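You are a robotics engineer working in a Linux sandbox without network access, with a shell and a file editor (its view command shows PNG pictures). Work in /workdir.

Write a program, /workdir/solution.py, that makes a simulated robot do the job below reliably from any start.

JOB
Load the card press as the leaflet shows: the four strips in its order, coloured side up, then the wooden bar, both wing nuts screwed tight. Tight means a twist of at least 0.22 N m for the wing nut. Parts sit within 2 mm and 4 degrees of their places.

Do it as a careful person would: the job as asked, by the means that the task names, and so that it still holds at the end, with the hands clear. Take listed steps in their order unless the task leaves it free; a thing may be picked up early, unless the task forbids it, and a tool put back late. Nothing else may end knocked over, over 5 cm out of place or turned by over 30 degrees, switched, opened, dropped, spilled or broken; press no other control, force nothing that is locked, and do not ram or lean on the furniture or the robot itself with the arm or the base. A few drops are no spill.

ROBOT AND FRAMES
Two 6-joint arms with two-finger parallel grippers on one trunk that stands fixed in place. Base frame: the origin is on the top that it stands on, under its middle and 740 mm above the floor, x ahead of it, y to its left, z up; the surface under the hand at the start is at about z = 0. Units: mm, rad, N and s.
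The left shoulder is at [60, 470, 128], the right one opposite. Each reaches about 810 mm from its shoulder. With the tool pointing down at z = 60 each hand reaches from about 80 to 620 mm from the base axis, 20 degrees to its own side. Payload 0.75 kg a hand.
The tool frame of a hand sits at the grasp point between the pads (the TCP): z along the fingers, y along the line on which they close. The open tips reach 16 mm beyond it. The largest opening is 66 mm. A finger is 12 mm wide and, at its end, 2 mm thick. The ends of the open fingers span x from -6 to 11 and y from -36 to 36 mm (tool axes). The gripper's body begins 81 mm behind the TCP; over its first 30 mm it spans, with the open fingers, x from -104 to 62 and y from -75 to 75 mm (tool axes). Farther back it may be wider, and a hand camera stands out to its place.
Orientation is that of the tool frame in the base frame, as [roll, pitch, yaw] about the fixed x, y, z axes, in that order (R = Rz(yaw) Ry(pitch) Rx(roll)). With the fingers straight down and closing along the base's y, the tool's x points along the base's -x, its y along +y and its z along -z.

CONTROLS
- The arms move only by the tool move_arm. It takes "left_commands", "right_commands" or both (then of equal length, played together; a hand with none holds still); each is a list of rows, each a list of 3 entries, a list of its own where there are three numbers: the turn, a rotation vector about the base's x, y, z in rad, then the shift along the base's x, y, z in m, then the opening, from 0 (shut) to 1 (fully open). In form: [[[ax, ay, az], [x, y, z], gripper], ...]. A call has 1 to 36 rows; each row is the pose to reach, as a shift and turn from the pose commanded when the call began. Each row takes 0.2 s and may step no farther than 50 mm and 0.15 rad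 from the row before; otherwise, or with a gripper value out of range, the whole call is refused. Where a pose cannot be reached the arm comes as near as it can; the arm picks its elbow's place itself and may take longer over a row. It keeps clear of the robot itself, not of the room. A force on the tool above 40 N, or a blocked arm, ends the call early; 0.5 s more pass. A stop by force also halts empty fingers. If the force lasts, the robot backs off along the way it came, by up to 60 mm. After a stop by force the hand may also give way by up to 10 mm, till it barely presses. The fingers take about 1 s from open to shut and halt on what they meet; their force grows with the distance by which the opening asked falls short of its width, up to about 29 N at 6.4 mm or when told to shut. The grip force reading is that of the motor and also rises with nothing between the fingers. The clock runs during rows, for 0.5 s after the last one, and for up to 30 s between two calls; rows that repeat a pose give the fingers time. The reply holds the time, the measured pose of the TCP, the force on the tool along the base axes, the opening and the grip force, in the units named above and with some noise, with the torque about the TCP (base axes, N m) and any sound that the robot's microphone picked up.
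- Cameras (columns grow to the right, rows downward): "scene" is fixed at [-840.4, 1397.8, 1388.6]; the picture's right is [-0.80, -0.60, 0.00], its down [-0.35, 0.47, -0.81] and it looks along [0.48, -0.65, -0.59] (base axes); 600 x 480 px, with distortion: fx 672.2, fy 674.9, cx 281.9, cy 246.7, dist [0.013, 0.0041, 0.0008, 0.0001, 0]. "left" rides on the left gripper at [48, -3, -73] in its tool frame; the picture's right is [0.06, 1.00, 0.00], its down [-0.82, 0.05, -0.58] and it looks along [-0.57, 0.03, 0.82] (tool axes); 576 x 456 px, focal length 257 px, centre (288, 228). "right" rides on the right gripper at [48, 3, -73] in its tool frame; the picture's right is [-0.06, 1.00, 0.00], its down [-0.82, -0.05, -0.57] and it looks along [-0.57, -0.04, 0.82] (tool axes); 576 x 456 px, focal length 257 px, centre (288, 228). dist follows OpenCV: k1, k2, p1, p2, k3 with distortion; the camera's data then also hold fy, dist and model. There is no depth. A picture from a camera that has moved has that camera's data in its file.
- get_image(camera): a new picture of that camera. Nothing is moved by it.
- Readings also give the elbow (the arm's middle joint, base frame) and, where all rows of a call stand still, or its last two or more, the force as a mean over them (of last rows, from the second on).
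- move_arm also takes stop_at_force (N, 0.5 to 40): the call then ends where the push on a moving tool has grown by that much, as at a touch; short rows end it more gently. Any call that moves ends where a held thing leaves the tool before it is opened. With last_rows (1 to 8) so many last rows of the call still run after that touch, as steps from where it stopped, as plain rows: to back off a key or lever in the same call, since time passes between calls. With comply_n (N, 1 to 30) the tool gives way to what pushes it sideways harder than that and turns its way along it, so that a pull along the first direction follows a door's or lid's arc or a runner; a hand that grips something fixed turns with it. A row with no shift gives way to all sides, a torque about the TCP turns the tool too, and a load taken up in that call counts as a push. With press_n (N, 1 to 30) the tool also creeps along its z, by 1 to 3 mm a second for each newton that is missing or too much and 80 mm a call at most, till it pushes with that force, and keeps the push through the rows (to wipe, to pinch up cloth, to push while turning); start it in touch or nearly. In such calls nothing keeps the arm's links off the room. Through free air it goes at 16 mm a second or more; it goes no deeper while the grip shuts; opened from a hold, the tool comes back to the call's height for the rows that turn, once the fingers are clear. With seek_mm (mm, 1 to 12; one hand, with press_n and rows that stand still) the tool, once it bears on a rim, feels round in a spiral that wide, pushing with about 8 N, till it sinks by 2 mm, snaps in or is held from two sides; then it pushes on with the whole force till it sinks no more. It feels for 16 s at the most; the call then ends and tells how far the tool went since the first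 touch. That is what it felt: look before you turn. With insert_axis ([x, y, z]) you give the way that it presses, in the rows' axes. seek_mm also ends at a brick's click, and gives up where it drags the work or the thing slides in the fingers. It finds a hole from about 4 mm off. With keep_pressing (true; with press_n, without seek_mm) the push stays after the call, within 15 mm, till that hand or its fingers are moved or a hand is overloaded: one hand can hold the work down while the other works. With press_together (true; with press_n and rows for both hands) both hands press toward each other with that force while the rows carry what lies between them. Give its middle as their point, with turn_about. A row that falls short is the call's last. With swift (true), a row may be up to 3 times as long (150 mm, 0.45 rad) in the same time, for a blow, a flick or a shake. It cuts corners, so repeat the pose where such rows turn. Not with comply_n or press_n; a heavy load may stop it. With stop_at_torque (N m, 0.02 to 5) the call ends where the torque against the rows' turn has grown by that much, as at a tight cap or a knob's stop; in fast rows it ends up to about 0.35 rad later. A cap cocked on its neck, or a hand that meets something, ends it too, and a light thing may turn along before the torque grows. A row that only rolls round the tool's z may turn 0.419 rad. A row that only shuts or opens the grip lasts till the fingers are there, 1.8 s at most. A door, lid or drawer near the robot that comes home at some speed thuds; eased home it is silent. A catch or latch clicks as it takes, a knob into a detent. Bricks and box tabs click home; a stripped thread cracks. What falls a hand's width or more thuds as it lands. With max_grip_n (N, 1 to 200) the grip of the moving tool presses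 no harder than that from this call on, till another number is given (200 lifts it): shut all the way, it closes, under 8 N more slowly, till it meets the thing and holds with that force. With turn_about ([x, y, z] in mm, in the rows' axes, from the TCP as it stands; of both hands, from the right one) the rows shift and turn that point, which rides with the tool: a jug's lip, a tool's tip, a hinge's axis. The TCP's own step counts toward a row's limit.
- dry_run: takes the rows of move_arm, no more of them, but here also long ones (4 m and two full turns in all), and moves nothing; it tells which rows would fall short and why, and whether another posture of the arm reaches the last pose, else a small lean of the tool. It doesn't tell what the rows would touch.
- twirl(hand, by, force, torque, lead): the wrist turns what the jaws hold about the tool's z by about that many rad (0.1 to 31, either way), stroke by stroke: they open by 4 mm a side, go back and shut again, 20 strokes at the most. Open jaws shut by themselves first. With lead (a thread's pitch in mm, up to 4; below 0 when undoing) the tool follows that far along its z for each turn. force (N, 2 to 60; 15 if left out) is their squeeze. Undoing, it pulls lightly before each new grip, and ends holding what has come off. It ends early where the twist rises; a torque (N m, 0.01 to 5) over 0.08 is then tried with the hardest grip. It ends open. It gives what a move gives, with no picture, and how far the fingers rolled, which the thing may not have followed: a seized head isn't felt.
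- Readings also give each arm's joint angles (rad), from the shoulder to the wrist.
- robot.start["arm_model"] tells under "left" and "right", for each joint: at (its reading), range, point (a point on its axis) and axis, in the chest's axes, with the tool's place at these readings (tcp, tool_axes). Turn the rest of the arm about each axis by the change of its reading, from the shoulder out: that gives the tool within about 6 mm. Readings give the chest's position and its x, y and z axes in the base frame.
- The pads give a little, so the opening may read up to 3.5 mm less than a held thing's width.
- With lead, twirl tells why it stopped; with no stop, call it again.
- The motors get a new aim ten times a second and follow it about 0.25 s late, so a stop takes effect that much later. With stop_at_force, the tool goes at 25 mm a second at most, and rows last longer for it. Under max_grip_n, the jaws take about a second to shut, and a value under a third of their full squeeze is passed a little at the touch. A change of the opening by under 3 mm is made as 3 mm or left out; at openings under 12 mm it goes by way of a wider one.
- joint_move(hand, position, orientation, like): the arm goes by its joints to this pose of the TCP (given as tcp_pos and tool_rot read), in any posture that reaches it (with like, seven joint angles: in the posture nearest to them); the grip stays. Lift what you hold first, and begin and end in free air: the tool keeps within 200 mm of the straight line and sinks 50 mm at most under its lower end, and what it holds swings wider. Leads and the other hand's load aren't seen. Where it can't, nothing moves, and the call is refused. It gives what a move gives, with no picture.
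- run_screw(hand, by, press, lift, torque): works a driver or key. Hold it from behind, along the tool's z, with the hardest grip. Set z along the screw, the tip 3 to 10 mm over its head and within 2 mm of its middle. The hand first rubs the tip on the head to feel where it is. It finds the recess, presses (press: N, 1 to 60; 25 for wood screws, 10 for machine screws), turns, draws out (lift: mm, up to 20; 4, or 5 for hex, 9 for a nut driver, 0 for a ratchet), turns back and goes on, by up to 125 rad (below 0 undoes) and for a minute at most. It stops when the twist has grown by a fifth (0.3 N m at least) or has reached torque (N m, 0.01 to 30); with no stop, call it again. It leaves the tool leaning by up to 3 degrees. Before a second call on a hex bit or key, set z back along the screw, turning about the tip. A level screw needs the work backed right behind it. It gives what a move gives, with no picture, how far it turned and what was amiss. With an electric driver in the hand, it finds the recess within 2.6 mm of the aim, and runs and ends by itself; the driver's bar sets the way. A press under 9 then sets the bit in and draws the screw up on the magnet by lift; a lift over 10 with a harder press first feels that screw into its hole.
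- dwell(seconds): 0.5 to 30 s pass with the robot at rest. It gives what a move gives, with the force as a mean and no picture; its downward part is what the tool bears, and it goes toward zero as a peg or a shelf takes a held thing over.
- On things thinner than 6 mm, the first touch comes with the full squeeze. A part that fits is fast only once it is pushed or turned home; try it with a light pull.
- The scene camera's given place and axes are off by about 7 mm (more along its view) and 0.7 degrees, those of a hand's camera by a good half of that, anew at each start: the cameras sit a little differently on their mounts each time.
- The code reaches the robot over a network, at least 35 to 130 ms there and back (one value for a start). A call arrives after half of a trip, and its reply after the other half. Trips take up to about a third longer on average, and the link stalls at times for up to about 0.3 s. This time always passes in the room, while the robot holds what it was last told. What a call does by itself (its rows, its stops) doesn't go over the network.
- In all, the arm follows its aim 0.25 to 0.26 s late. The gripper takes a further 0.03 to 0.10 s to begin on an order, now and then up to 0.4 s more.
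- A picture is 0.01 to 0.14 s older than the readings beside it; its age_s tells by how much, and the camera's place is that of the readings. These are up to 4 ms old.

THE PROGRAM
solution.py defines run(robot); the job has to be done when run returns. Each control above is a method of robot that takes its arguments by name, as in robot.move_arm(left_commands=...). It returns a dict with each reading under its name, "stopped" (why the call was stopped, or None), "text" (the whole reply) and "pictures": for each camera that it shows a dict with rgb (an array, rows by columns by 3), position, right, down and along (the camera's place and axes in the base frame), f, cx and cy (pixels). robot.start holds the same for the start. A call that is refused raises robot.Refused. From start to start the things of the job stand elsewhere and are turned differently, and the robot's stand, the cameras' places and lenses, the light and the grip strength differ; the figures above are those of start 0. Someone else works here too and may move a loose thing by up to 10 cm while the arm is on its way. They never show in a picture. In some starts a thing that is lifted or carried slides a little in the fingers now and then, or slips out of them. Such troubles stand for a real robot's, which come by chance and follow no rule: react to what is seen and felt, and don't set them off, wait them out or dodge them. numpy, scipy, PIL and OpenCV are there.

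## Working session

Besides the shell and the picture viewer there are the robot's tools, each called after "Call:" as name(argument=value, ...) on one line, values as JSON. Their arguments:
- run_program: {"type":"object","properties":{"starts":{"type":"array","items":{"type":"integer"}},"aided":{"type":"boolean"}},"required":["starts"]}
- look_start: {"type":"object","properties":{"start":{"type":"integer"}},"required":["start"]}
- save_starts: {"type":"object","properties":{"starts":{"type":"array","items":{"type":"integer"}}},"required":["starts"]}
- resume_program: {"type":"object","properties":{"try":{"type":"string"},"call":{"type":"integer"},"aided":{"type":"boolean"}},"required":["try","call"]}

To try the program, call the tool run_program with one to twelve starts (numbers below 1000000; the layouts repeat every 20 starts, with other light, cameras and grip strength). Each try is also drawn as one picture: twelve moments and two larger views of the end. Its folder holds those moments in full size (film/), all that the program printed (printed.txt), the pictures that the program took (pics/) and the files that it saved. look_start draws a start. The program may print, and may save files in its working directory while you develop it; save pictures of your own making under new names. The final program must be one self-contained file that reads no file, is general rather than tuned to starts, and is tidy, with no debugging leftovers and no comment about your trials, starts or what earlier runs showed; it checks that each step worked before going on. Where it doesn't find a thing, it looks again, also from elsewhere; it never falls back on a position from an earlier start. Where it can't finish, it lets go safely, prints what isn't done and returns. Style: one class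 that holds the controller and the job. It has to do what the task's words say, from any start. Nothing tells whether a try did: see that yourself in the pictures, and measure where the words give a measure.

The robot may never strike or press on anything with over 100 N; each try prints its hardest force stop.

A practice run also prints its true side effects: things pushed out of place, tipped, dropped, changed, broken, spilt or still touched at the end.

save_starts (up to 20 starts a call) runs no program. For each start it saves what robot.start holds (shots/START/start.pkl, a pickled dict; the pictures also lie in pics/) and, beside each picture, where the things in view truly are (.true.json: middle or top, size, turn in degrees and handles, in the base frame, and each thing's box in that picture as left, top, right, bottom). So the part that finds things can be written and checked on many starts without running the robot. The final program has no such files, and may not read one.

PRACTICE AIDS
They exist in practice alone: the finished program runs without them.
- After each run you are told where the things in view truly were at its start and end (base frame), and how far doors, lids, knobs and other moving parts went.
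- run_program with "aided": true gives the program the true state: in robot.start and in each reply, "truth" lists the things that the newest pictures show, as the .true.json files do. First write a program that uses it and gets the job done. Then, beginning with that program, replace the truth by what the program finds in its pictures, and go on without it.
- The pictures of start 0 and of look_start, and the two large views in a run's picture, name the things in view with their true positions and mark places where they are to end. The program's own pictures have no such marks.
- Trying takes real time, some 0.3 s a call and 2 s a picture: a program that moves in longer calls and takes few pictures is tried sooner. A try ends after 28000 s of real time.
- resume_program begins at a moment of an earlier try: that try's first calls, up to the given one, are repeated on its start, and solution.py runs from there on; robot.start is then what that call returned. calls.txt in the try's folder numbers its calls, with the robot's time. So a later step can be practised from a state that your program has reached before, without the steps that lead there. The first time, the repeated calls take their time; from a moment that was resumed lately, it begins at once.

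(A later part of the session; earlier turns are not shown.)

```bash
cd /workdir; cat src/o_nut.py
```

```text
    # ------------------------------------------------------------ finding and fetching wing nuts

    def headroom(self, points):
        """How far points stay from the press, the strips' rests, the trunk and the arms' feet."""
        from_boxes = np.abs(points[:, None] - BOXES[:, 0]) - BOXES[:, 1]
        base = carry(inverse(footing(self.left)), points)[:, None]
        from_posts = np.stack([np.linalg.norm(base[..., :2] - POSTS[:, :2], axis=2) - POSTS[:, 2],
                               base[..., 2] - POSTS[:, 3]], 2)
        return min(np.linalg.norm(np.maximum(gaps, 0), axis=2).min() for gaps in (from_boxes, from_posts))

    def awkwardness(self, arm, poses):
        """A cost of going to all these poses; infinite where one is out of reach or has no room."""
        rooms = [self.headroom(carry(pose, HAND)) for pose in poses]
        if min(rooms) < 4:
            return np.inf
        cost = 0.0
        for pose, room in zip(poses, rooms):
            joints = self.posture(arm, pose)
            if joints is None:
                return np.inf
            cost += (8 * max(0, 0.95 - joints[2]) + 4 * max(0, 0.7 - joints[4]) + 0.1 * joints[5] ** 2
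                     + max(0, 28 - room) ** 2 / 60)
        return cost

    def easiest(self, arm, poses, extra=None):
        """Of these poses, the least awkward one that the arm can come down to, or None."""
        costs = np.array([self.awkwardness(arm, [withdrawn(pose, 45), pose]) for pose in poses])
        costs += 0 if extra is None else extra
        for index in np.argsort(costs)[:np.isfinite(costs).sum()]:
            if self.allowed(arm, [withdrawn(poses[index], 45), poses[index]]):
                return poses[index]
        return None

    def come_down(self, arm, pose):
        """Goes over all things to a low pose, the last of the way along the fingers."""
        near = withdrawn(pose, 45)
        for lift in np.arange(TRAVEL - near[2, 3], 0, -15):
            if self.posture(arm, shifted(near, lift * Z)) is not None:
                self.go(arm, shifted(near, lift * Z))
                break
        self.go(arm, near)

    def bearing(self, arm, spot):
        way = spot - carry(footing(arm), arm.points[0])
        return np.arctan2(way[1], way[0])

    def nearest_arms(self, spot):
        return sorted(self.arms, key=lambda arm: np.linalg.norm(spot - carry(footing(arm), arm.points[0])))

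    def sweep(self, spots):
        """Notes the places where nuts seem to lie, the likeliest first."""
        found = []
        for arm in sorted(self.arms, key=lambda arm: arm.parked):
            for view in self.overview(arm, spots):
                for busy, spot in nut_spots(view):
                    if self.headroom(spot[None]) > 6:
                        score, pose = nut_guesses([view], spot, 9, 1)[0]
                        found.append((score + 4 * busy, carry(pose, NUT_MIDDLE)))
        self.sightings = []
        for score, spot in sorted(found, key=lambda sighting: -sighting[0]):
            if score > 0.72 and all(np.linalg.norm(spot - other) > 22 for other in self.sightings):
                self.sightings.append(spot)
        del self.sightings[4:]

    def inspect_nut(self, arm, spot):
        """The pose of a nut near a spot, from two near pictures, or None."""
        self.take_turn(arm)
        views, place = [], np.r_[spot[:2], 62]
        for lean, aside in ((0.4, -0.5), (-0.1, 0.5)):
            changes = np.array([(swing, back) for back in (0, -0.3, 0.3) for swing in (0, -0.8, 0.8, -1.6, 1.6, 3)])
            pose = self.easiest(arm, [downward(place, self.bearing(arm, spot) + aside + swing, lean + back)
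                                      for swing, back in changes], np.abs(changes) @ [0.8, 2])
            if pose is None:
                return None
            if not views:
                self.come_down(arm, pose)
            self.go(arm, pose)
            views.append(self.look(arm))
        score, nut = fit_nut(views, spot)
        return nut if score > 0.48 else None

    def find_nut(self):
        for spots in (None, NUT_VIEWS, OVERVIEWS + SURVEY):
            if spots is not None:
                self.sweep(spots)
            while self.sightings:
                spot = self.sightings.pop(0)
                nut = self.inspect_nut(self.nearest_arms(spot)[0], spot)
                if nut is not None:
                    return nut
        raise RuntimeError("no loose wing nut was found")

    def plan_setting_down(self, arm, taker, placing):
        """The spot on the board and the heading at which placing(spot, heading) is easiest for
        one arm, and the other things leave the taker room to pick the nut up."""
        best, least = None, np.inf
        for spot in np.mgrid[-140:-80:25, -280:281:35, 0:1].reshape(3, -1).T + BOARD_TOP * Z:
            own = self.awkwardness(taker, [downward(spot + 50 * Z, self.bearing(taker, spot))])
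            own += max(0, 60 - self.headroom(spot[None])) / 30
            for heading in np.radians(np.arange(0, 360, 15)) if own < least else []:
                pose = placing(spot, heading)
                hand = carry(pose, np.r_[HAND[:2], [[0, 0, FINGER_TIP]]])
                if all(np.linalg.norm(hand - other, axis=1).min() > 65 for other in self.sightings):
                    cost = own + self.awkwardness(arm, [pose, shifted(pose, 50 * Z)])
                    if cost < least:
                        best, least = (spot, heading), cost
        if best is None:
            raise RuntimeError("there is no room to set a wing nut down")
        return best

    def pinch(self, arm, pose, opening, force):
        """Comes down to a pose with the fingers that far apart, and shuts them."""
        self.take_turn(arm)
        self.come_down(arm, pose)
        self.set_grip(arm, opening)
        self.settle(arm, withdrawn(pose, 16), 1.0, 3)
        self.settle(arm, pose, 0.8, 4)
        self.set_grip(arm, 0, force)
        arm.source = self.pose(arm)

    def set_down(self, arm, pose):
        width = arm.opening
        self.rise(arm, TRAVEL - 20)
        self.go(arm, shifted(pose, 50 * Z))
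        self.settle(arm, shifted(pose, 8 * Z), 1.5, 2)
        if abs(arm.opening - width) > 4:
            raise RuntimeError("the wing nut slipped out of the fingers")
        self.play(arm, self.shaken(self.line(arm, shifted(pose, -Z), 1.0)))

    def stand_nut(self, nut, taker):
        """Takes a lying nut by the faces of its boss and tips it onto its base within the
        taker's reach. Returns where, or None if no hand gets at those faces."""
        for arm in self.nearest_arms(nut[:3, 3]):
            grip = self.easiest(arm, boss_grips(nut))
            if grip is not None:
                break
        else:
            return None
        side = np.sign(grip[:3, 1] @ nut[:3, 2])
        spot, heading = self.plan_setting_down(arm, taker, lambda *where: tipping_pose(*where, side))
        self.pinch(arm, grip, 24, 15)
        if abs(arm.opening - BOSS_HEIGHT) > 2.5:
            arm.source = None
            raise RuntimeError("the wing nut was missed")
        pose, ahead = tipping_pose(spot, heading, side), turn(heading * Z) @ X
        self.set_down(arm, pose)
        self.release(arm, 7)
        self.glide(arm, shifted(pose, 3 * Z - 22 * ahead), 2.0)
        return spot - 6 * ahead

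    def shift_nut(self, nut, taker):
        """Takes a nut as it can be taken and lays it where there is room. Returns where."""
        middle = carry(nut, NUT_MIDDLE)
        ground = ground_under(carry(nut, np.concatenate(nut_solids()))).max()
        tips, span = np.r_[middle[:2], ground + 2], np.arctan2(nut[1, 0], nut[0, 0])
        changes = np.array([(swing, lean) for swing in np.arange(12) * np.pi / 6 for lean in (0, -0.35, 0.35)])
        poses = [withdrawn(downward(tips, span + swing, lean), FINGER_TIP) for swing, lean in changes]
        for arm in self.nearest_arms(middle):
            grip = self.easiest(arm, poses, 3 * np.abs(np.sin(changes)).sum(1))
            if grip is not None:
                break
        else:
            raise RuntimeError("a wing nut is out of reach")

        def placing(spot, heading):
            return frame(turn(heading * Z), spot + 3 * Z) @ shifted(grip, -tips + 2 * Z)

        spot, heading = self.plan_setting_down(arm, taker, placing)
        self.pinch(arm, grip, 52, 20)
        if arm.opening < 1.5:
            raise RuntimeError("the wing nut was missed")
        self.set_down(arm, placing(spot, heading))
        self.release(arm, 25)
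        return spot

    def fetch_nut(self, arm):
        """Gets a nut upright into the arm's hand. Returns its pose in the tool's frame."""
        nut = self.find_nut()
        for _ in range(4):
            spot = None
            if nut[2, 2] > 0.97:
                grip = self.easiest(arm, upright_grips(nut))
                if grip is not None:
                    self.pinch(arm, grip, 34, 200)
                    self.check_boss(arm)
                    return frame(np.diag([1.0, -1, -1]), carry(inverse(arm.source), nut[:3, 3]) * [1, 0, 1])
            else:
                spot = self.stand_nut(nut, arm)
            spot = self.shift_nut(nut, arm) if spot is None else spot
            nut = self.inspect_nut(arm, spot)
            if nut is None:
                self.sightings = []
                raise RuntimeError("the wing nut is not where it was set down")
        raise RuntimeError("the wing nut would not stand")

    # ------------------------------------------------------------ screwing

    @staticmethod
    def check_boss(arm):
        if not 12 < arm.opening < 17.5:
            raise RuntimeError("the wing nut is not in the fingers")

    def stud(self, arm, height):
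        return carry(self.press, [0, arm.side * STUD_Y, height])

    @staticmethod
    def wound(arm):
        """How far the wrist has rolled clockwise from the middle of its range."""
        return -arm.side * arm.joints[5]

    def over_stud(self, arm, height, wound):
        """The tool's pose on the axis of the arm's stud, at a roll of the wrist."""
        place = self.stud(arm, height)
        joints = self.posture(arm, downward(place, self.bearing(arm, place)))
        if joints is None:
            raise RuntimeError(f"the {arm.name} stud is out of reach")
        return downward(place, self.bearing(arm, place) - wound - arm.side * joints[5])

    def roll(self, arm, by, step, **options):
        """Rolls the wrist clockwise."""
        angles = np.linspace(0, by, int(abs(by) / step) + 2)[1:]
        return self.play(arm, [arm.aim - arm.side * angle * np.eye(6)[5] for angle in angles], **options)

    def held_nut(self, arm, held):
        """The held nut's pose in the tool's frame as the camera sees it now."""
        view = self.look(arm)
        self.check_boss(arm)
        return held

    def start_nut(self, arm, held):
        """Lowers the held nut till it has sunk over the tip of the arm's stud."""
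        def holding(base):
            pose = self.over_stud(arm, base, -np.pi / 2)
            return shifted(pose, -pose[:3, :3] @ held[:3, 3])

        held = self.held_nut(arm, held)
        self.rise(arm, TRAVEL)
        self.go(arm, holding(STUD_TOP + 25))
        for radius in SEARCH_RADII:
            self.glide(arm, holding(STUD_TOP + 12), 5.0)
            held = self.held_nut(arm, held)
            self.feel_down(arm, holding(STUD_TOP), radius, LEAD_IN + 3)
            if carry(self.pose(arm), held[:3, 3])[2] < STUD_TOP - 0.6 * LEAD_IN:
                arm.source = None
                return
        raise RuntimeError("the wing nut would not go onto its stud")

    def regrip(self, arm, base):
        """Lets go of the nut on the stud and takes it again half a turn back."""
        pose = self.over_stud(arm, base + FINGER_TIP + 2.5, self.wound(arm) - np.pi)
        self.set_grip(arm, 50)
        self.roll(arm, -np.pi, 0.4)
        self.play(arm, self.shaken(self.line(arm, pose, 1.0), fade=6))
        self.set_grip(arm, 0, 200)
        self.check_boss(arm)

    def tighten(self, arm, friction):
        """Turns on in small steps. Returns whether the twist came up."""
        for _ in range(20):
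            self.roll(arm, 0.05, 0.1)
            if arm.torque[2] > friction + TWIST:
                return True
            if self.wound(arm) > 2.7:
                break
        return False

    def screw_down(self, arm):
        """Turns the nut on the arm's stud by half turns till it is tight."""
        base, idle = STUD_TOP - LEAD_IN, []
        while base > self.stack_top - 4 * PITCH:
            before = self.wound(arm)
            stopped = self.roll(arm, np.pi / 2 - before, 0.3, stop_at_torque=0.2)
            if not stopped:
                idle.append(arm.torque[2])
            elif self.tighten(arm, np.clip(np.median(idle or [0.1]), 0.05, 0.25)):
                self.set_grip(arm, 50)
                return
            base -= max(self.wound(arm) - before, 0.5) / (2 * np.pi) * PITCH
            if self.wound(arm) > 0.4:
                self.regrip(arm, max(base, self.stack_top))
        raise RuntimeError("the wing nut does not come tight")

    def fasten(self, arm):
        """Puts a nut on the arm's stud and screws it tight."""
        self.start_nut(arm, self.fetch_nut(arm))
        self.screw_down(arm)
        self.rise(arm, TRAVEL)

    # ------------------------------------------------------------ the job

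    def run(self):
        todo = ["reading the leaflet", "the strips", "the bar", "the right wing nut", "the left wing nut"]
        try:
            self.measure_press([view for arm in self.arms for view in self.survey(arm)])
            order = self.read_leaflet()
            todo[:2] = [f"the {colour} strip" for colour in order]
            for colour, size, squeeze in [(colour, STRIP, 9) for colour in order] + [("wood", BAR, 25)]:
                self.insist(self.load_slab, SimpleNamespace(name=todo[0], colour=colour, size=size,
                                                            squeeze=squeeze, sought=False))
                del todo[0]
            for arm in (self.right, self.left):
                self.insist(self.fasten, arm)
                del todo[0]
            print(f"Done: {', '.join(order)}, the bar and both wing nuts.")
        except (RuntimeError, self.robot.Refused) as trouble:
            print(f"Gave up, as {trouble}. Not done: {', '.join(todo)}.")
        for arm in self.arms:
            self.park(arm)


def run(robot):
    CardPressJob(robot).run()
```

```bash
cd /workdir; cat src/f_nut.py; cat dev.py; cat full.py; cat ed.py
```

```text
def nut_solids():
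    """The corners of a wing nut's boss and wings: x along the span, z up the bore from the base."""
    ring = BOSS_RADIUS * np.exp(2j * np.pi * np.arange(20) / 20)
    boss = np.array([[spot.real, spot.imag, z] for spot in ring for z in (0, BOSS_HEIGHT)])
    wing = np.array([[x, y, z] for x, z in WING for y in (-1.5, 1.5)])
    return [boss, wing, wing * [-1, 1, 1]]


def ground_under(points):
    return BOARD_TOP * on_board(points)


def resting_nut(spot, yaw, tilt, roll):
    """A nut with its middle over a spot, its bore tipped toward yaw, let down till it touches."""
    rotation = turn((yaw + np.pi / 2) * Z) @ turn(tilt * X) @ turn(roll * Z)
    place = np.r_[spot[:2], 0] - rotation @ NUT_MIDDLE
    corners = carry(frame(rotation, place), np.concatenate(nut_solids()))
    return frame(rotation, place + (ground_under(corners) - corners[:, 2]).max() * Z)


def nut_silhouette(view, pose, solids, spacing):
    """Points on a nut's silhouette, their pixels and the silhouette's outward normals there."""
    hulls, pieces = [], []
    for solid in solids:
        corners = carry(pose, solid)
        pixels = project(view, corners)
        order = cv2.convexHull(pixels.astype(np.float32), returnPoints=False)[:, 0]
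        corners, pixels = corners[order], pixels[order]
        sides = np.roll(pixels, -1, 0) - pixels
        normals = unit(sides[:, ::-1] * [1, -1])
        ends = np.r_[0, np.cumsum(np.linalg.norm(sides, axis=1))]
        marks = np.arange(spacing / 2, ends[-1], spacing)
        side = np.searchsorted(ends, marks) - 1
        share = ((marks - ends[side]) / np.diff(ends)[side])[:, None]
        hulls.append((normals, (normals * pixels).sum(1)))
        pieces.append(np.c_[corners[side] + share * (np.roll(corners, -1, 0) - corners)[side],
                            pixels[side] + share * sides[side], normals[side]])
    for own, piece in enumerate(pieces):
        free = [(piece[:, 3:5] @ normals.T - limits).max(1) > 0
                for other, (normals, limits) in enumerate(hulls) if other != own]
        pieces[own] = piece[np.all(free, 0)]
    rim = np.concatenate(pieces)
    return rim[:, :3], rim[:, 3:5], rim[:, 5:]


def edge_maps(view, slack):
    """For twelve directions, how clear an edge with that normal is near each pixel."""
    tones = cv2.GaussianBlur(np.log(cv2.medianBlur(view.rgb, 3).astype(np.float32) + 30), (0, 0), 0.9)
    gx, gy = (cv2.Sobel(tones, -1, *order, scale=1 / 8) for order in ((1, 0), (0, 1)))
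    xx, xy, yy = (gx * gx).sum(2), (gx * gy).sum(2), (gy * gy).sum(2)
    size, normal = np.sqrt(xx + yy), np.arctan2(2 * xy, xx - yy)
    clarity = size ** 2 / (size ** 2 + 0.06 ** 2) * (view.fingers == 0)
    kernel = cv2.getStructuringElement(cv2.MORPH_ELLIPSE, (2 * slack + 1, 2 * slack + 1))
    maps = [clarity * np.exp(2.5 * (np.cos(normal - angle) - 1)) for angle in np.arange(12) * np.pi / 6]
    return np.array([cv2.dilate(layer.astype(np.float32), kernel) for layer in maps])


def edge_support(maps, pixels, normals):
    """The mean clarity of the edges under a silhouette; pixels may have leading axes."""
    layers = np.round(np.arctan2(normals[:, 1], normals[:, 0]) / np.pi * 12).astype(int) % 12
    spots = np.clip(np.round(pixels).astype(int), 0, np.array(maps.shape[:0:-1]) - 1)
    return maps[layers, spots[..., 1], spots[..., 0]].mean(-1)


def nut_guesses(views, spot, radius, count):
    """The likeliest resting poses of a nut near a spot, with their scores."""
    solids = nut_solids()
    shifts = np.mgrid[-radius:radius + 0.1:1.5, -radius:radius + 0.1:1.5, 0:1].reshape(3, -1).T
    middle = np.r_[spot[:2], BOARD_TOP + 6]
    scales = [view.focal / np.linalg.norm(middle - view.pose[:3, 3]) for view in views]
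    maps = [edge_maps(view, int(scale > 1.1)) for view, scale in zip(views, scales)]
    moves = [(project(view, middle + shifts) - project(view, middle))[:, None] for view in views]
    guesses = []
    for tilt, roll in NUT_ATTITUDES:
        for yaw in np.radians(np.arange(0, 360 if tilt else 180, 10)):
            pose = resting_nut(spot, yaw, np.radians(tilt), np.radians(roll))
            scores = 0
            for view, layers, move, scale in zip(views, maps, moves, scales):
                _, pixels, normals = nut_silhouette(view, pose, solids, 2 * scale)
                scores = scores + edge_support(layers, pixels + move, normals) / len(views)
            guesses.append((scores.max(), shifted(pose, shifts[scores.argmax()])))
    return sorted(guesses, key=lambda guess: -guess[0])[:count]


def refine_nut(views, maps, start, resting=True):
    """Draws a nut's silhouettes onto the pictures' edges. Returns a score and the pose."""
    solids, pose, prior = nut_solids(), start @ frame(place=NUT_MIDDLE), np.linalg.inv(spread(8, 2))
    start, solids = pose, [solid - NUT_MIDDLE for solid in solids]
    for reach in (4, 4, 3, 3, 2, 2, 1.5):
        normal, pull, scores = prior.copy(), -prior @ offset(start, pose), []
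        steps = np.arange(-reach, reach + 0.1, 0.5)
        for view, layers in zip(views, maps):
            points, pixels, normals = nut_silhouette(view, pose, solids, 2.0)
            scores.append(edge_support(layers, pixels, normals))
            track = pixels[:, None] + steps[:, None] * normals[:, None]
            across = normals[:, None]
            change = np.linalg.norm(sample(view.tones, track + across) - sample(view.tones, track - across), axis=2)
            likely = change / (change + 0.3) * np.exp(-0.5 * (steps / reach / 1.5) ** 2)
            miss, peak = steps[likely.argmax(1)], likely.max(1)
            weights = peak ** 2 / (1 + (2 * miss / reach) ** 2) * (sample(view.fingers, pixels) == 0)
            slope = np.stack([((project(view, points + 0.1 * axis) - pixels) * normals).sum(1) / 0.1
                              for axis in np.eye(3)], 1)
            slope = np.c_[np.cross(points - pose[:3, 3], slope), slope]
            normal += slope.T @ (slope * weights[:, None])
            pull += slope.T @ (weights * miss)
        if resting:
            corners = carry(pose, np.concatenate(solids))
            gaps = corners[:, 2] - ground_under(corners)
            slope = np.r_[np.cross(corners[gaps.argmin()] - pose[:3, 3], Z), Z]
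            normal += 30 * np.outer(slope, slope)
            pull -= 30 * slope * gaps.min()
        pose = nudged(pose, np.linalg.solve(normal, pull))
    return np.mean(scores), pose @ frame(place=-NUT_MIDDLE)


def fit_nut(views, spot, radius=7.5):
    """The score and pose of the nut that near pictures show at about a spot."""
    maps = [edge_maps(view, 0) for view in views]
    return max((refine_nut(views, maps, pose) for _, pose in nut_guesses(views, spot, radius, 12)),
               key=lambda fit: fit[0])



def nut_spots(view):
    """Places on the table round which the picture has edges of all directions, and how clear."""
    maps = edge_maps(view, 0).transpose(1, 2, 0)
    quarters = np.ascontiguousarray(maps.reshape(*maps.shape[:2], 4, 3).mean(3))
    plan, seen, corner = plan_view(view, quarters, BOARD_TOP + 5, 2)
    busy = np.sort(cv2.GaussianBlur(plan * seen[..., None], (0, 0), 5), axis=2)[..., :2].mean(2)
    busy -= cv2.GaussianBlur(busy, (0, 0), 14)
    peaks = np.argwhere((busy == ndimage.maximum_filter(busy, 15)) & (busy > 0.045) & seen)
    return [(busy[tuple(peak)], corner + np.r_[2 * peak, 0]) for peak in peaks]


def boss_grips(nut):
    """The two tool poses that take a lying nut by the faces of its boss, from above."""
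    up = np.sign(nut[2, 1]) * nut[:3, 1]
    tips = carry(nut, BOSS_HEIGHT / 2 * Z) + BOSS_GRIP * up
    return [frame(np.c_[np.cross(side * nut[:3, 2], -up), side * nut[:3, 2], -up], tips + FINGER_TIP * up)
            for side in (1, -1)]


def upright_grips(nut):
    """The two tool poses that take a standing nut across its boss."""
    span = np.arctan2(nut[1, 0], nut[0, 0])
    return [downward(nut[:3, 3] + (FINGER_TIP + 1.5) * Z, span + half) for half in (0, np.pi)]


def tipping_pose(spot, heading, side):
    """The tool's pose when a nut held by its faces meets a spot with its base's far edge."""
    ahead = turn(heading * Z) @ X
    along = ahead * np.sin(TIPPING) - Z * np.cos(TIPPING)
    bore = ahead * np.cos(TIPPING) + Z * np.sin(TIPPING)
    place = spot + BOSS_RADIUS * ahead + BOSS_HEIGHT / 2 * bore - (BOSS_RADIUS + BOSS_GRIP + FINGER_TIP) * along
    return frame(np.c_[np.cross(side * bore, along), side * bore, along], place)

"""development wrapper: logging, saved state for resuming"""
import traceback,sys,pickle,copy,time,os,glob
import numpy as np,cv2
import job
from job import *
np.set_printoptions(suppress=True,linewidth=200,precision=2)
class Rec:
    def __init__(s,robot,n=0): s._r=robot; s.n=n; s.start=robot.start; s.Refused=robot.Refused; s.last=robot.start; s.truth=robot.start.get('truth'); s.log=[]
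    def __getattr__(s,name):
        f=getattr(s._r,name)
        def g(**kw):
            r=f(**kw); s.n+=1; s.last=r
            if name=='get_image': s.truth=r.get('truth')
            s.log.append((s.n,name,kw,{k:v for k,v in r.items() if k!='pictures'}))
            return r
        return g
def nutfmt(T):
    ax=T[:3,2]; up=T[:3,:3].T@Z
    return '%s yaw %.0f tilt %.0f roll %.0f span %.0f'%(carry(T,NUT_MIDDLE).round(1),np.degrees(np.arctan2(ax[1],ax[0])),np.degrees(np.arccos(np.clip(ax[2],-1,1))),np.degrees(np.arctan(up[0]/(up[1]+1e-9))),np.degrees(np.arctan2(T[1,0],T[0,0])))
_fit_nut=job.fit_nut
class Dev(CardPressJob):
    def __init__(s,robot,resume=None):
        s.f=open('dev.txt','w',buffering=1); s.views=[]
        if resume:
            d=pickle.load(open(resume,'rb')); s.robot=Rec(robot,d.pop('n')); s.__dict__.update(d)
        else:
            super().__init__(Rec(robot)); s.P=None
        def fit(*a,**k):
            r=_fit_nut(*a,**k); s.say(' fit_nut %.2f'%r[0],nutfmt(r[1]),'truth',s.near('wing nut',r[1][:3,3])); return r
        job.fit_nut=fit
    def near(s,name,p):
        T=[t for t in (s.robot.truth or []) if name in t['name']]
        if not T or s.P is None: return None
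        t=min(T,key=lambda t:np.linalg.norm(np.array(t['centre'])-s.P-p)); return '%s yaw %.0f tilt %.0f z %s'%(np.array(t['centre'])-s.P,t['yaw'],t['tilt'],t['foot_top_z'])
    def say(s,*a):
        print('[%d]'%s.robot.n,*[np.round(x,2) if isinstance(x,(np.ndarray,float)) else x for x in a],file=s.f)
    def mark(s,name=''):
        d={k:v for k,v in s.__dict__.items() if k not in('robot','f','views')}; d['n']=s.robot.n
        d=copy.deepcopy(d)
        for a in d['arms']:
            a.overviews=a.overviews if s.stack_top<66 else []
        pickle.dump(d,open('state_%d.pkl'%s.robot.n,'wb')); s.say('mark',name,'t=',s.robot.last.get('time_s'))
    def look(s,arm):
        n=len(arm.fixes); v=super().look(arm)
        s.views.append(SimpleNamespace(n=s.robot.n,arm=arm.name,truth=s.robot.truth,kind=[f.name for f in traceback.extract_stack()[-5:-1]],**{k:x for k,x in vars(v).items() if k not in('rgb','tones','fingers')}))
        if s.P is None:
            for t in s.robot.truth or []:
                if t['name']=='card press': s.P=np.array(t['centre'])*[1,1,0]
        if len(arm.fixes)==n: s.say('no fix')
        return v
    def dump(s):
        pickle.dump(s.views,open('views.pkl','wb')); pickle.dump(s.robot.log,open('log.pkl','wb'))
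    def show(s,arm,T,tag=''):
        m=offset(T,s.pose(arm)); s.say(tag,'miss',m[3:].round(1),np.degrees(m[:3]).round(1),'F',arm.force,'open',arm.opening,s.robot.last.get(arm.name+'_gripper_force'),s.robot.last.get('stopped') or '')
    def insist(s,step,*a):
        def g(*a):
            s.mark('%s %s'%(step.__name__,getattr(a[0],'name','') if a else ''))
            try: return step(*a)
            except RuntimeError as e: s.say('TROUBLE',e); raise
        return super().insist(g,*a)
    def locate_slab(s,part):
        p=super().locate_slab(part); s.say('located',part.colour,fmt(p)); return p
    def held_slab(s,arm,part,grip,*a):
        g=super().held_slab(arm,part,grip,*a); s.say(' ',arm.name,'holes',carry(s.pose(arm)@g,[[0,-80,-part.size[2]/2],[0,80,-part.size[2]/2]]).round(1).ravel(),'slip',np.degrees(offset(grip,g)[:3]).round(1),offset(grip,g)[3:].round(1),'F',arm.force,arm.opening); return g
    def stacked(s,arm,part):
        r=super().stacked(arm,part); s.say(part.colour,'stacked',r); return r
    def settle(s,arm,pose,*a,**k):
        n=s.robot.n; m=super().settle(arm,pose,*a,**k); s.say('  settle',s.robot.n-n,m[3:].round(1),np.degrees(m[:3]).round(1)); return m
    def feel_down(s,arm,pose,r,d):
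        super().feel_down(arm,pose,r,d); s.show(arm,pose,' feel %.1f'%r)
    def sweep(s,*a):
        super().sweep(*a); s.say('sightings',[x.round() for x in s.sightings])
    def pinch(s,arm,pose,*a):
        super().pinch(arm,pose,*a); s.show(arm,pose,'pinch '+arm.name)
    def plan_setting_down(s,*a):
        t=time.process_time(); r=super().plan_setting_down(*a); s.say('plan',r[0],np.degrees(r[1]),'%.1fs'%(time.process_time()-t)); return r
    def held_nut(s,arm,held):
        h=super().held_nut(arm,held); s.say(' held',h[:3,3],nutfmt(s.pose(arm)@h),'truth',s.near('wing nut',s.pose(arm)[:3,3])); return h
    def start_nut(s,arm,held):
        s.held=held; s.mark('start_nut'); super().start_nut(arm,held); s.say('started',carry(s.pose(arm),held[:3,3]),'F',arm.force); s.mark('screw')
    def roll(s,arm,by,*a,**k):
        r=super().roll(arm,by,*a,**k)
        if by>0: s.say('  roll %.2f wound %.2f'%(by,s.wound(arm)),'T',arm.torque,'F',arm.force,'at',s.pose(arm)[:3,3].round(1),arm.opening)
        return r
    def allowed(s,arm,poses):
        r=super().allowed(arm,poses)
        if not r: s.say('not allowed',s.robot.last['text'][:200])
        return r
    def act(s,c,**k):
        r=super().act(c,**k)
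        std=('time_s','left_','right_','chest','joints allow','truth')
        extra=[l for l in r['text'].split('\n') if l.strip() and not l.startswith(std) and 'joints allow' not in l]
        if extra: s.say('TEXT',extra)
        return r
def fmt(T): return str(T[:3,3].round(1))+str(np.degrees(offset(np.eye(4),T)[:3]).round(1))
import sys; sys.path.insert(0,'/workdir')
from dev import *
def run(robot):
    j=Dev(robot)
    try: j.run(); j.say('END',j.robot.last.get('time_s'))
    finally: j.dump()
def sub(f,a,b,n=1):
    s=open('/workdir/src/'+f).read(); assert a in s,(f,a); open('/workdir/src/'+f,'w').write(s.replace(a,b) if n==0 else s.replace(a,b,n))
def cut(f,a,b,new):
    s=open('/workdir/src/'+f).read(); i=s.index(a); k=len(s) if b is None else s.index(b,i); open('/workdir/src/'+f,'w').write(s[:i]+new+s[k:])
```

```bash
cd /workdir; cat src/b_grid.py src/c_press.py src/d_edges.py src/g_page.py; cat viz.py
```

```text
# ---------------------------------------------------------------- pictures

def project(view, points):
    local = (np.asarray(points, float) - view.pose[:3, 3]) @ view.pose[:3, :3]
    return view.focal * local[..., :2] / np.maximum(local[..., 2:], 1e-3) + view.centre


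def sight(view, pixels):
    """Rays through pixels, in the camera's axes."""
    flat = (np.asarray(pixels, float) - view.centre) / view.focal
    return np.concatenate([flat, np.ones_like(flat[..., :1])], -1)


def on_level(view, pixels, height):
    rays = sight(view, pixels) @ view.pose[:3, :3].T
    reach = (height - view.pose[2, 3]) / np.minimum(rays[..., 2:], -1e-3)
    return view.pose[:3, 3] + rays * reach


def sample(image, pixels):
    """The image's values at an array of pixel places (zero outside)."""
    shape = pixels.shape[:-1]
    flat = np.clip(pixels.reshape(-1, 2), -9, 9999).astype(np.float32)
    flat = np.concatenate([flat, np.zeros((-len(flat) % 256, 2), np.float32)]).reshape(-1, 256, 2)
    values = cv2.remap(image, flat, None, cv2.INTER_LINEAR)
    return values.reshape(-1, *image.shape[2:])[:int(np.prod(shape))].reshape(shape + image.shape[2:])


def grid_marks(view):
    """Points on thin light lines over a grey ground: their pixels and directions."""
    grey = cv2.GaussianBlur(np.log(view.rgb.astype(np.float32).mean(2) + 12), (0, 0), 0.9)
    gx, gy = (cv2.Sobel(grey, -1, *order, scale=1 / 8) for order in ((1, 0), (0, 1)))
    gxx, gxy, gyy = (cv2.Sobel(grey, -1, *order, scale=1 / 4) for order in ((2, 0), (1, 1), (0, 2)))
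    crest = np.maximum(-(gxx + gyy), 0)
    cos2, sin2, size = (cv2.GaussianBlur(part * crest, (0, 0), 1.5)
                        for part in ((gxx - gyy) / 2, gxy, np.hypot((gxx - gyy) / 2, gxy)))
    angle = np.arctan2(sin2, cos2) / 2
    nx, ny = -np.sin(angle), np.cos(angle)
    bend = -(gxx * nx * nx + 2 * gxy * nx * ny + gyy * ny * ny)
    aside = (gx * nx + gy * ny) / np.maximum(bend, 1e-9)
    soft = cv2.GaussianBlur(view.rgb, (0, 0), 2).astype(np.float32)
    ground = ((soft[..., 0] - soft[..., 2] < 0.22 * soft.mean(2)) & (soft.mean(2) > 45)
              & (np.ptp(soft, axis=2) < 0.45 * soft.max(2)))
    found = ((np.abs(aside) * np.maximum(np.abs(nx), np.abs(ny)) <= 0.5) & (bend > 0.005)
             & (cv2.erode(ground.astype(np.uint8), np.ones((5, 5))) > 0)
             & (np.hypot(cos2, sin2) > 0.6 * size)
             & (cv2.GaussianBlur(np.hypot(gx, gy), (0, 0), 1.5) < 0.02 + bend))
    found[:3] = found[-3:] = found[:, :3] = found[:, -3:] = False
    _, labels, stats, _ = cv2.connectedComponentsWithStats(found.astype(np.uint8))
    found &= stats[labels, cv2.CC_STAT_AREA] >= 6
    rows, columns = np.nonzero(found)
    return (np.c_[columns + (aside * nx)[found], rows + (aside * ny)[found]],
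            np.c_[ny[found], -nx[found]])


def grid_family(rays, directions, rotation):
    """For each mark, the axis that is constant along its line: 0 for x, 1 for y."""
    along = np.c_[directions, np.zeros(len(rays))] @ rotation.T
    along -= rays * along[:, 2:] / np.minimum(rays[:, 2:], -1e-3)
    return (np.abs(along[:, 0]) > np.abs(along[:, 1])).astype(int)


def rough_on_grid(view, pixels, directions):
    """The camera's pose from the grid alone, up to whole cells."""
    rotation, place = view.pose[:3, :3], view.pose[:3, 3]
    local = sight(view, pixels)
    steep = unit(local @ rotation.T)[:, 2] < -0.4
    pixels, directions, local = pixels[steep], directions[steep], local[steep]
    drawn = np.zeros(view.rgb.shape[:2], np.uint8)
    drawn[tuple(np.round(pixels[:, ::-1]).astype(int).T)] = 255
    lines = cv2.HoughLinesP(drawn, 1, np.pi / 360, 22, minLineLength=35, maxLineGap=8)
    if lines is None:
        return view.pose
    lines = lines.reshape(-1, 2, 2).astype(float)
    normals = unit(np.cross(sight(view, lines[:, 0]), sight(view, lines[:, 1])))
    lengths = np.linalg.norm(lines[:, 0] - lines[:, 1], axis=1)
    for width in (0.1, 0.1, 0.06, 0.04, 0.03, 0.02, 0.015, 0.015):
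        turned = normals @ rotation.T
        axes = np.eye(3)[np.abs(turned[:, :2]).argmin(1)]
        miss, slope = (turned * axes).sum(1), np.cross(turned, axes)
        weights = (lengths / 50) ** 2 / (1 + (miss / width) ** 2) ** 2
        rotation = turn(-np.linalg.solve(slope.T @ (slope * weights[:, None]) + 0.05 * np.eye(3),
                                         slope.T @ (weights * miss))) @ rotation
    rays = local @ rotation.T
    family = grid_family(rays, directions, rotation)
    across = rays[np.arange(len(rays)), family] / -rays[:, 2]
    heights = place[2] - BOARD_TOP + np.arange(-20, 20, 0.5)
    waves = np.array([np.exp(2j * np.pi / GRID * heights[:, None] * across[family == axis]).sum(1)
                      for axis in (0, 1)])
    best = np.abs(waves).sum(0).argmax()
    spot = GRID / 2 - np.angle(waves[:, best]) * GRID / (2 * np.pi)
    spot += np.round((place[:2] - spot) / GRID) * GRID
    return frame(rotation, np.r_[spot, heights[best] + BOARD_TOP])


def fit_on_grid(view, pixels, directions, start, doubt):
    """Refines a camera pose on the grid's lines.

    Returns the pose, what the picture alone tells of it (an inverse covariance), and
    whether the lines agree with it."""
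    local, each = sight(view, pixels), np.arange(len(pixels))
    pose, prior = start, np.linalg.inv(doubt)
    for step in range(14):
        rotation, place = pose[:3, :3], pose[:3, 3]
        rays = local @ rotation.T
        family = grid_family(rays, directions, rotation)
        spots = place + rays * (BOARD_TOP - place[2]) / np.minimum(rays[:, 2:], -1e-3)
        spots[each, family] = np.floor(spots[each, family] / GRID) * GRID + GRID / 2
        lines = np.eye(3)[1 - family]
        normals = np.cross(lines, spots - place)
        seen = normals @ rotation
        scale = view.focal / np.hypot(seen[:, 0], seen[:, 1])
        miss = (seen * local).sum(1) * scale
        slope = np.c_[np.cross(rays, normals), np.cross(lines, rays)] * scale[:, None]
        gap = GRID * np.abs(slope[each, 3 + family])
        usable = ((rays[:, 2] < -0.25) & (gap > 5) & on_board(spots, -8)
                  & (np.abs((seen[:, :2] * directions).sum(1)) * scale < 0.2 * view.focal)
                  & ((np.abs(spots[:, 0]) > 52) | (np.abs(spots[:, 1]) > 127)))
        width = np.sqrt(((slope @ doubt) * slope).sum(1) * 0.4 ** step + 0.3 ** 2)
        weights = 0.1 * usable * (width < 0.3 * gap) / (1 + (miss / (2 * width)) ** 2) ** 2 / width ** 2
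        told = slope.T @ (slope * weights[:, None])
        pose = nudged(pose, -np.linalg.solve(told + prior,
                                             slope.T @ (weights * miss) + prior @ offset(start, pose)))
    good = usable & (np.abs(miss) < 0.6)
    agrees = good.sum() > 0.7 * usable.sum() and np.bincount(family[good], minlength=2).min() > 60
    return pose, told, agrees


def on_board(points, margin=0.0):
    x, y = points[..., 0], points[..., 1]
    return ((x > BOARD_X[0] - margin) & (x < BOARD_X[1] + margin)
            & (y > BOARD_Y[0] - margin) & (y < BOARD_Y[1] + margin))


def warmth(rgb):
    """High on wood, low on the grey board and on steel."""
    colour = rgb.astype(np.float32) + 8
    return (colour[..., 0] - colour[..., 2]) / colour.sum(-1)


def press_cell(view):
    """Where the press's middle lies in the frame of a view that is right up to whole cells."""
    sides = [(side, end) for side in (-1, 1) for end in (-1, 1)]
    pairs = [([side * 20, end * y, BLOCK_TOP], [side * 33, end * y, 16])
             for side, end in sides for y in (10, 30, 50, 70)]
    pairs += [([side * 10, end * 103, BLOCK_TOP], [side * 10, end * 120, BLOCK_TOP]) for side, end in sides]
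    pairs += [([side * 45, end * y, 18], [side * 60, end * y, 18]) for side, end in sides for y in (98, 110)]
    pairs += [([side * x, end * 120, 18], [side * x, end * 133, 18]) for side, end in sides for x in (31, 43)]
    cells = np.array([(x, y, 0) for x in range(100, 560, 20) for y in range(-300, 320, 20)])
    pixels = project(view, cells[:, None, None] + np.array(pairs))
    values = sample(cv2.GaussianBlur(warmth(view.rgb), (0, 0), 1), pixels)
    seen = sample(1 - view.fingers, pixels).all(2)
    scores = ((np.clip((values[..., 0] - values[..., 1]) / 0.07, -1, 1) * seen).sum(1)
              / np.maximum(seen.sum(1), 0.7 * len(pairs)))
    second, best = np.argsort(scores)[-2:]
    return cells[best] if scores[best] > max(0.5, scores[second] + 0.08) else None


def finger_mask(view):
    """Non-zero where the hand's own fingers are in the picture."""
    mask = np.zeros(view.rgb.shape[:2], np.uint8)
    for side in (-1, 1):
        corners = (FINGER + [0, view.opening / 2, 0]) * [1, side, 1]
        pixels = np.round(project(view, carry(view.tool, corners))).astype(np.int32)
        cv2.fillConvexPoly(mask, cv2.convexHull(pixels), 1)
    return cv2.dilate(mask, np.ones((7, 7), np.uint8))


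def slab_outline(size, holes=True):
    """Points on the rim of a slab's top face and of its holes, with their ways out of the face."""
    width, length, thickness = size / 2
    points, outward = [], []
    for side in (-1, 1):
        for y in np.linspace(3 - length, length - 3, 60):
            points.append([side * width, y, thickness])
            outward.append(side * X)
        for x in np.linspace(3 - width, width - 3, 20):
            points.append([x, side * length, thickness])
            outward.append(side * Y)
    for side in (-1, 1):
        for angle in np.linspace(0, 2 * np.pi, 24 * holes, endpoint=False):
            way = np.array([np.cos(angle), np.sin(angle), 0])
            points.append(side * STUD_Y * Y + thickness * Z + HOLE_RADIUS * way)
            outward.append(-way)
    return np.array(points), np.array(outward)


def edge_misses(view, pose, outline, reach):
    """How far, in pixels, the picture's edges lie outside an outline; the slope of that
    with the outline's pose; and which points were in sight and which found an edge."""
    points, outward = carry(pose, outline[0]), outline[1] @ pose[:3, :3].T
    pixels = project(view, points)
    tangents = unit(project(view, points + 0.1 * np.cross(pose[:3, 2], outward)) - pixels)
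    normals = tangents[:, ::-1] * [1, -1]
    normals *= np.sign(((project(view, points + 0.1 * outward) - pixels) * normals).sum(1))[:, None]
    steps = np.arange(-reach - 2.5, reach + 2.6, 0.5)
    track = pixels[:, None] + steps[:, None] * normals[:, None]
    in_sight = (((track > 1) & (track < 2 * view.centre - 1)).all((1, 2))
                & ~sample(view.fingers, track).any(1))
    colours = np.mean([sample(view.tones, track + aside * tangents[:, None]) for aside in (-1, 0, 1)], 0)
    change = np.linalg.norm(colours[:, 4:] - colours[:, :-4], axis=2)
    foreign = np.linalg.norm(colours[:, :-6] - colours[:, :3].mean(1, keepdims=True), axis=2)
    below, peak, above = change[:, :-2], change[:, 1:-1], change[:, 2:]
    places = steps[3:-3] + 0.25 * (above - below) / np.maximum(2 * peak - above - below, 1e-6)
    scores = ((peak >= below) & (peak > above) & (peak > 0.07)) * np.minimum(peak, 0.3) * np.exp(
        -0.5 * (steps[3:-3] / reach) ** 2 - np.maximum(foreign - 0.35 * peak, 0) / 0.15)
    best = scores.argmax(1)
    each = np.arange(len(best))
    pull = np.stack([((project(view, points + 0.1 * axis) - pixels) * normals).sum(1) / 0.1
                     for axis in np.eye(3)], 1)
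    slope = np.c_[np.cross(points - pose[:3, 3], pull), pull]
    found = in_sight & (scores[each, best] > 0.01)
    return np.where(found, places[each, best], 0), slope, in_sight, found


def fit_outline(views, outline, start, doubt, reaches=(9, 9, 6, 4, 3, 2, 2)):
    """The pose at which an outline meets the pictures' edges; and for each picture and
    point, whether it is in sight and whether it lies on an edge."""
    pose, prior = start, np.linalg.inv(doubt)
    for reach in reaches:
        miss, slope, in_sight, found = map(np.concatenate, zip(
            *[edge_misses(view, pose, outline, reach) for view in views]))
        step = np.zeros(6)
        for width in (reach / 2, reach / 3, reach / 4):
            weights = found / (1 + ((miss - slope @ step) / width) ** 2) ** 2 / (1 + width ** 2)
            step = np.linalg.solve(slope.T @ (slope * weights[:, None]) + prior,
                                   slope.T @ (weights * miss) - prior @ offset(start, pose))
        pose = nudged(pose, step)
    met = found & (np.abs(miss - slope @ step) < 1)
    return pose, in_sight.reshape(len(views), -1), met.reshape(len(views), -1)


def page_frame(x, y, yaw):
    """A leaning page: origin in the middle of its foot, x to the reader's right, y up the page."""
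    return frame(turn((yaw - np.pi / 2) * Z) @ turn(PAGE_SLOPE * X), [x, y, PAGE_FOOT])


def find_page(views):
    """The leaflet's pose behind the board, from the white of its foot on the wooden table, or None."""
    half = PAGE_WIDTH / 2
    pairs = [([x, -10, 0], [x, 4, 0]) for x in np.linspace(10 - half, half - 10, 8)]
    pairs += [([side * (half + 4), y, 0], [side * (half - 4), y, 0]) for side in (-1, 1) for y in (8, 20, 32, 44)]
    places = np.mgrid[BOARD_X[1]:BOARD_X[1] + 150:3, -260:260:3, 0:1].reshape(3, -1).T
    warm = [cv2.GaussianBlur(warmth(view.rgb), (0, 0), 1) for view in views]
    best, best_score = None, 0.55
    for yaw in np.radians(np.arange(-9, 9.1, 1.5)):
        points = places[:, None, None] + carry(page_frame(0, 0, yaw), pairs)
        total, count = 0, 0.5
        for view, image in zip(views, warm):
            pixels = project(view, points)
            values, seen = sample(image, pixels), sample(1 - view.fingers, pixels).all(2)
            total, count = total + seen * np.tanh((values[..., 0] - values[..., 1]) / 0.08), count + seen
        scores = (total / count).mean(1)
        if scores.max() > best_score:
            best, best_score = page_frame(*places[scores.argmax(), :2], yaw), scores.max()
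    return best


def read_order(views):
    """The strips' colours in the leaflet's order, or None while a step is hidden or unclear."""
    page = find_page(views)
    if page is None:
        return None
    stroke = np.linspace(-24, 24, 17)[:, None] * [1, -0.2, 0]
    order = []
    for step in STEPS:
        inks = []
        for view in views:
            pixels = project(view, carry(page, [step + stroke, step + stroke + [-6, 16, 0]]))
            ink, paper = sample(view.rgb, pixels)[:, sample(1 - view.fingers, pixels).all(0)]
            inks.extend(ink / (paper + 1.0))
        if len(inks) < 10:
            return None
        misses = {name: np.linalg.norm(np.median(inks, axis=0) - ink) for name, ink in INKS.items()}
        order.append(min(misses, key=misses.get) if min(misses.values()) < 0.3 else None)
    return order if set(order) == set(INKS) else None
from job import *
import pickle,sys
np.set_printoptions(suppress=True,linewidth=200,precision=2)
def prep(v):
    v.fingers=finger_mask(v); v.tones=np.log(cv2.GaussianBlur(v.rgb.astype(np.float32),(0,0),0.6)+40); return v
def draw(v,pts=(),sc=2,mask=True,crop=None,label=''):
    im=cv2.resize(v.rgb[...,::-1],None,fx=sc,fy=sc,interpolation=cv2.INTER_CUBIC)
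    if mask:
        c,_=cv2.findContours(cv2.resize(v.fingers,None,fx=sc,fy=sc,interpolation=0),cv2.RETR_LIST,cv2.CHAIN_APPROX_SIMPLE); cv2.drawContours(im,c,-1,(255,128,0),1)
    for k,P in enumerate(pts):
        for u in (project(v,P).reshape(-1,2)+.5)*sc-.5:
            if abs(u).max()<5000: cv2.circle(im,tuple(int(round(x*16)) for x in u),16,[(0,255,0),(0,255,255),(255,0,255),(255,255,0)][k%4],-1,cv2.LINE_AA,4)
    if crop is not None:
        x,y,w,h=[int(c*sc) for c in crop]; im=cv2.copyMakeBorder(im,2000,2000,2000,2000,0)[2000+np.clip(y,-2000,1900):,2000+np.clip(x,-2000,1900):][:h,:w].copy()
    cv2.putText(im,label or str(getattr(v,'n','')),(4,16),0,0.55,(0,255,0),2)
    return im
def sheet(name,ims,cols):
    ims=list(ims)
    while len(ims)%cols: ims.append(ims[0]*0)
    cv2.imwrite(name,np.vstack([np.hstack(ims[i:i+cols]) for i in range(0,len(ims),cols)]))
def fmt(T): return str(T[:3,3].round(2))+str(np.degrees(offset(np.eye(4),T)[:3]).round(2))

def nutfmt(T):
    ax=T[:3,2]; up=T[:3,:3].T@Z
    return '%s yaw %.0f tilt %.0f roll %.0f span %.0f'%(carry(T,NUT_MIDDLE).round(1),np.degrees(np.arctan2(ax[1],ax[0])),np.degrees(np.arccos(ax[2])),np.degrees(np.arctan(up[0]/(up[1]+1e-9))),np.degrees(np.arctan2(T[1,0],T[0,0])))
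def nutdraw(v,T,sc=4,w=100,label=''):
    c=project(v,carry(T,NUT_MIDDLE)); return draw(v,[nut_silhouette(v,T,nut_solids(),3)[0]],sc,False,(c[0]-w/2,c[1]-w/2,w,w),label)

def load(run,sel=None):
    import glob,os
    d=glob.glob('/workdir/runs/%s'%run)[0]
    V=pickle.load(open(d+'/views.pkl','rb'))
    F=sorted([f for f in glob.glob(d+'/pics/*.png') if not os.path.basename(f).startswith('000')],key=lambda f:int(os.path.basename(f).split('_')[0]))
    N=[l[0] for l in pickle.load(open(d+'/log.pkl','rb')) if l[1]=='get_image']
    F=dict(zip(N[::-1],F[::-1]))
    P=[np.array(t['centre'])*[1,1,0] for w in V for t in w.truth or [] if t['name']=='card press'][:1]
    V=[v for v in V if sel is None or sel(v)]
    for v in V:
        v.rgb=cv2.imread(F[v.n])[...,::-1].copy(); prep(v); v.P=P[0] if P else None
    return V
```

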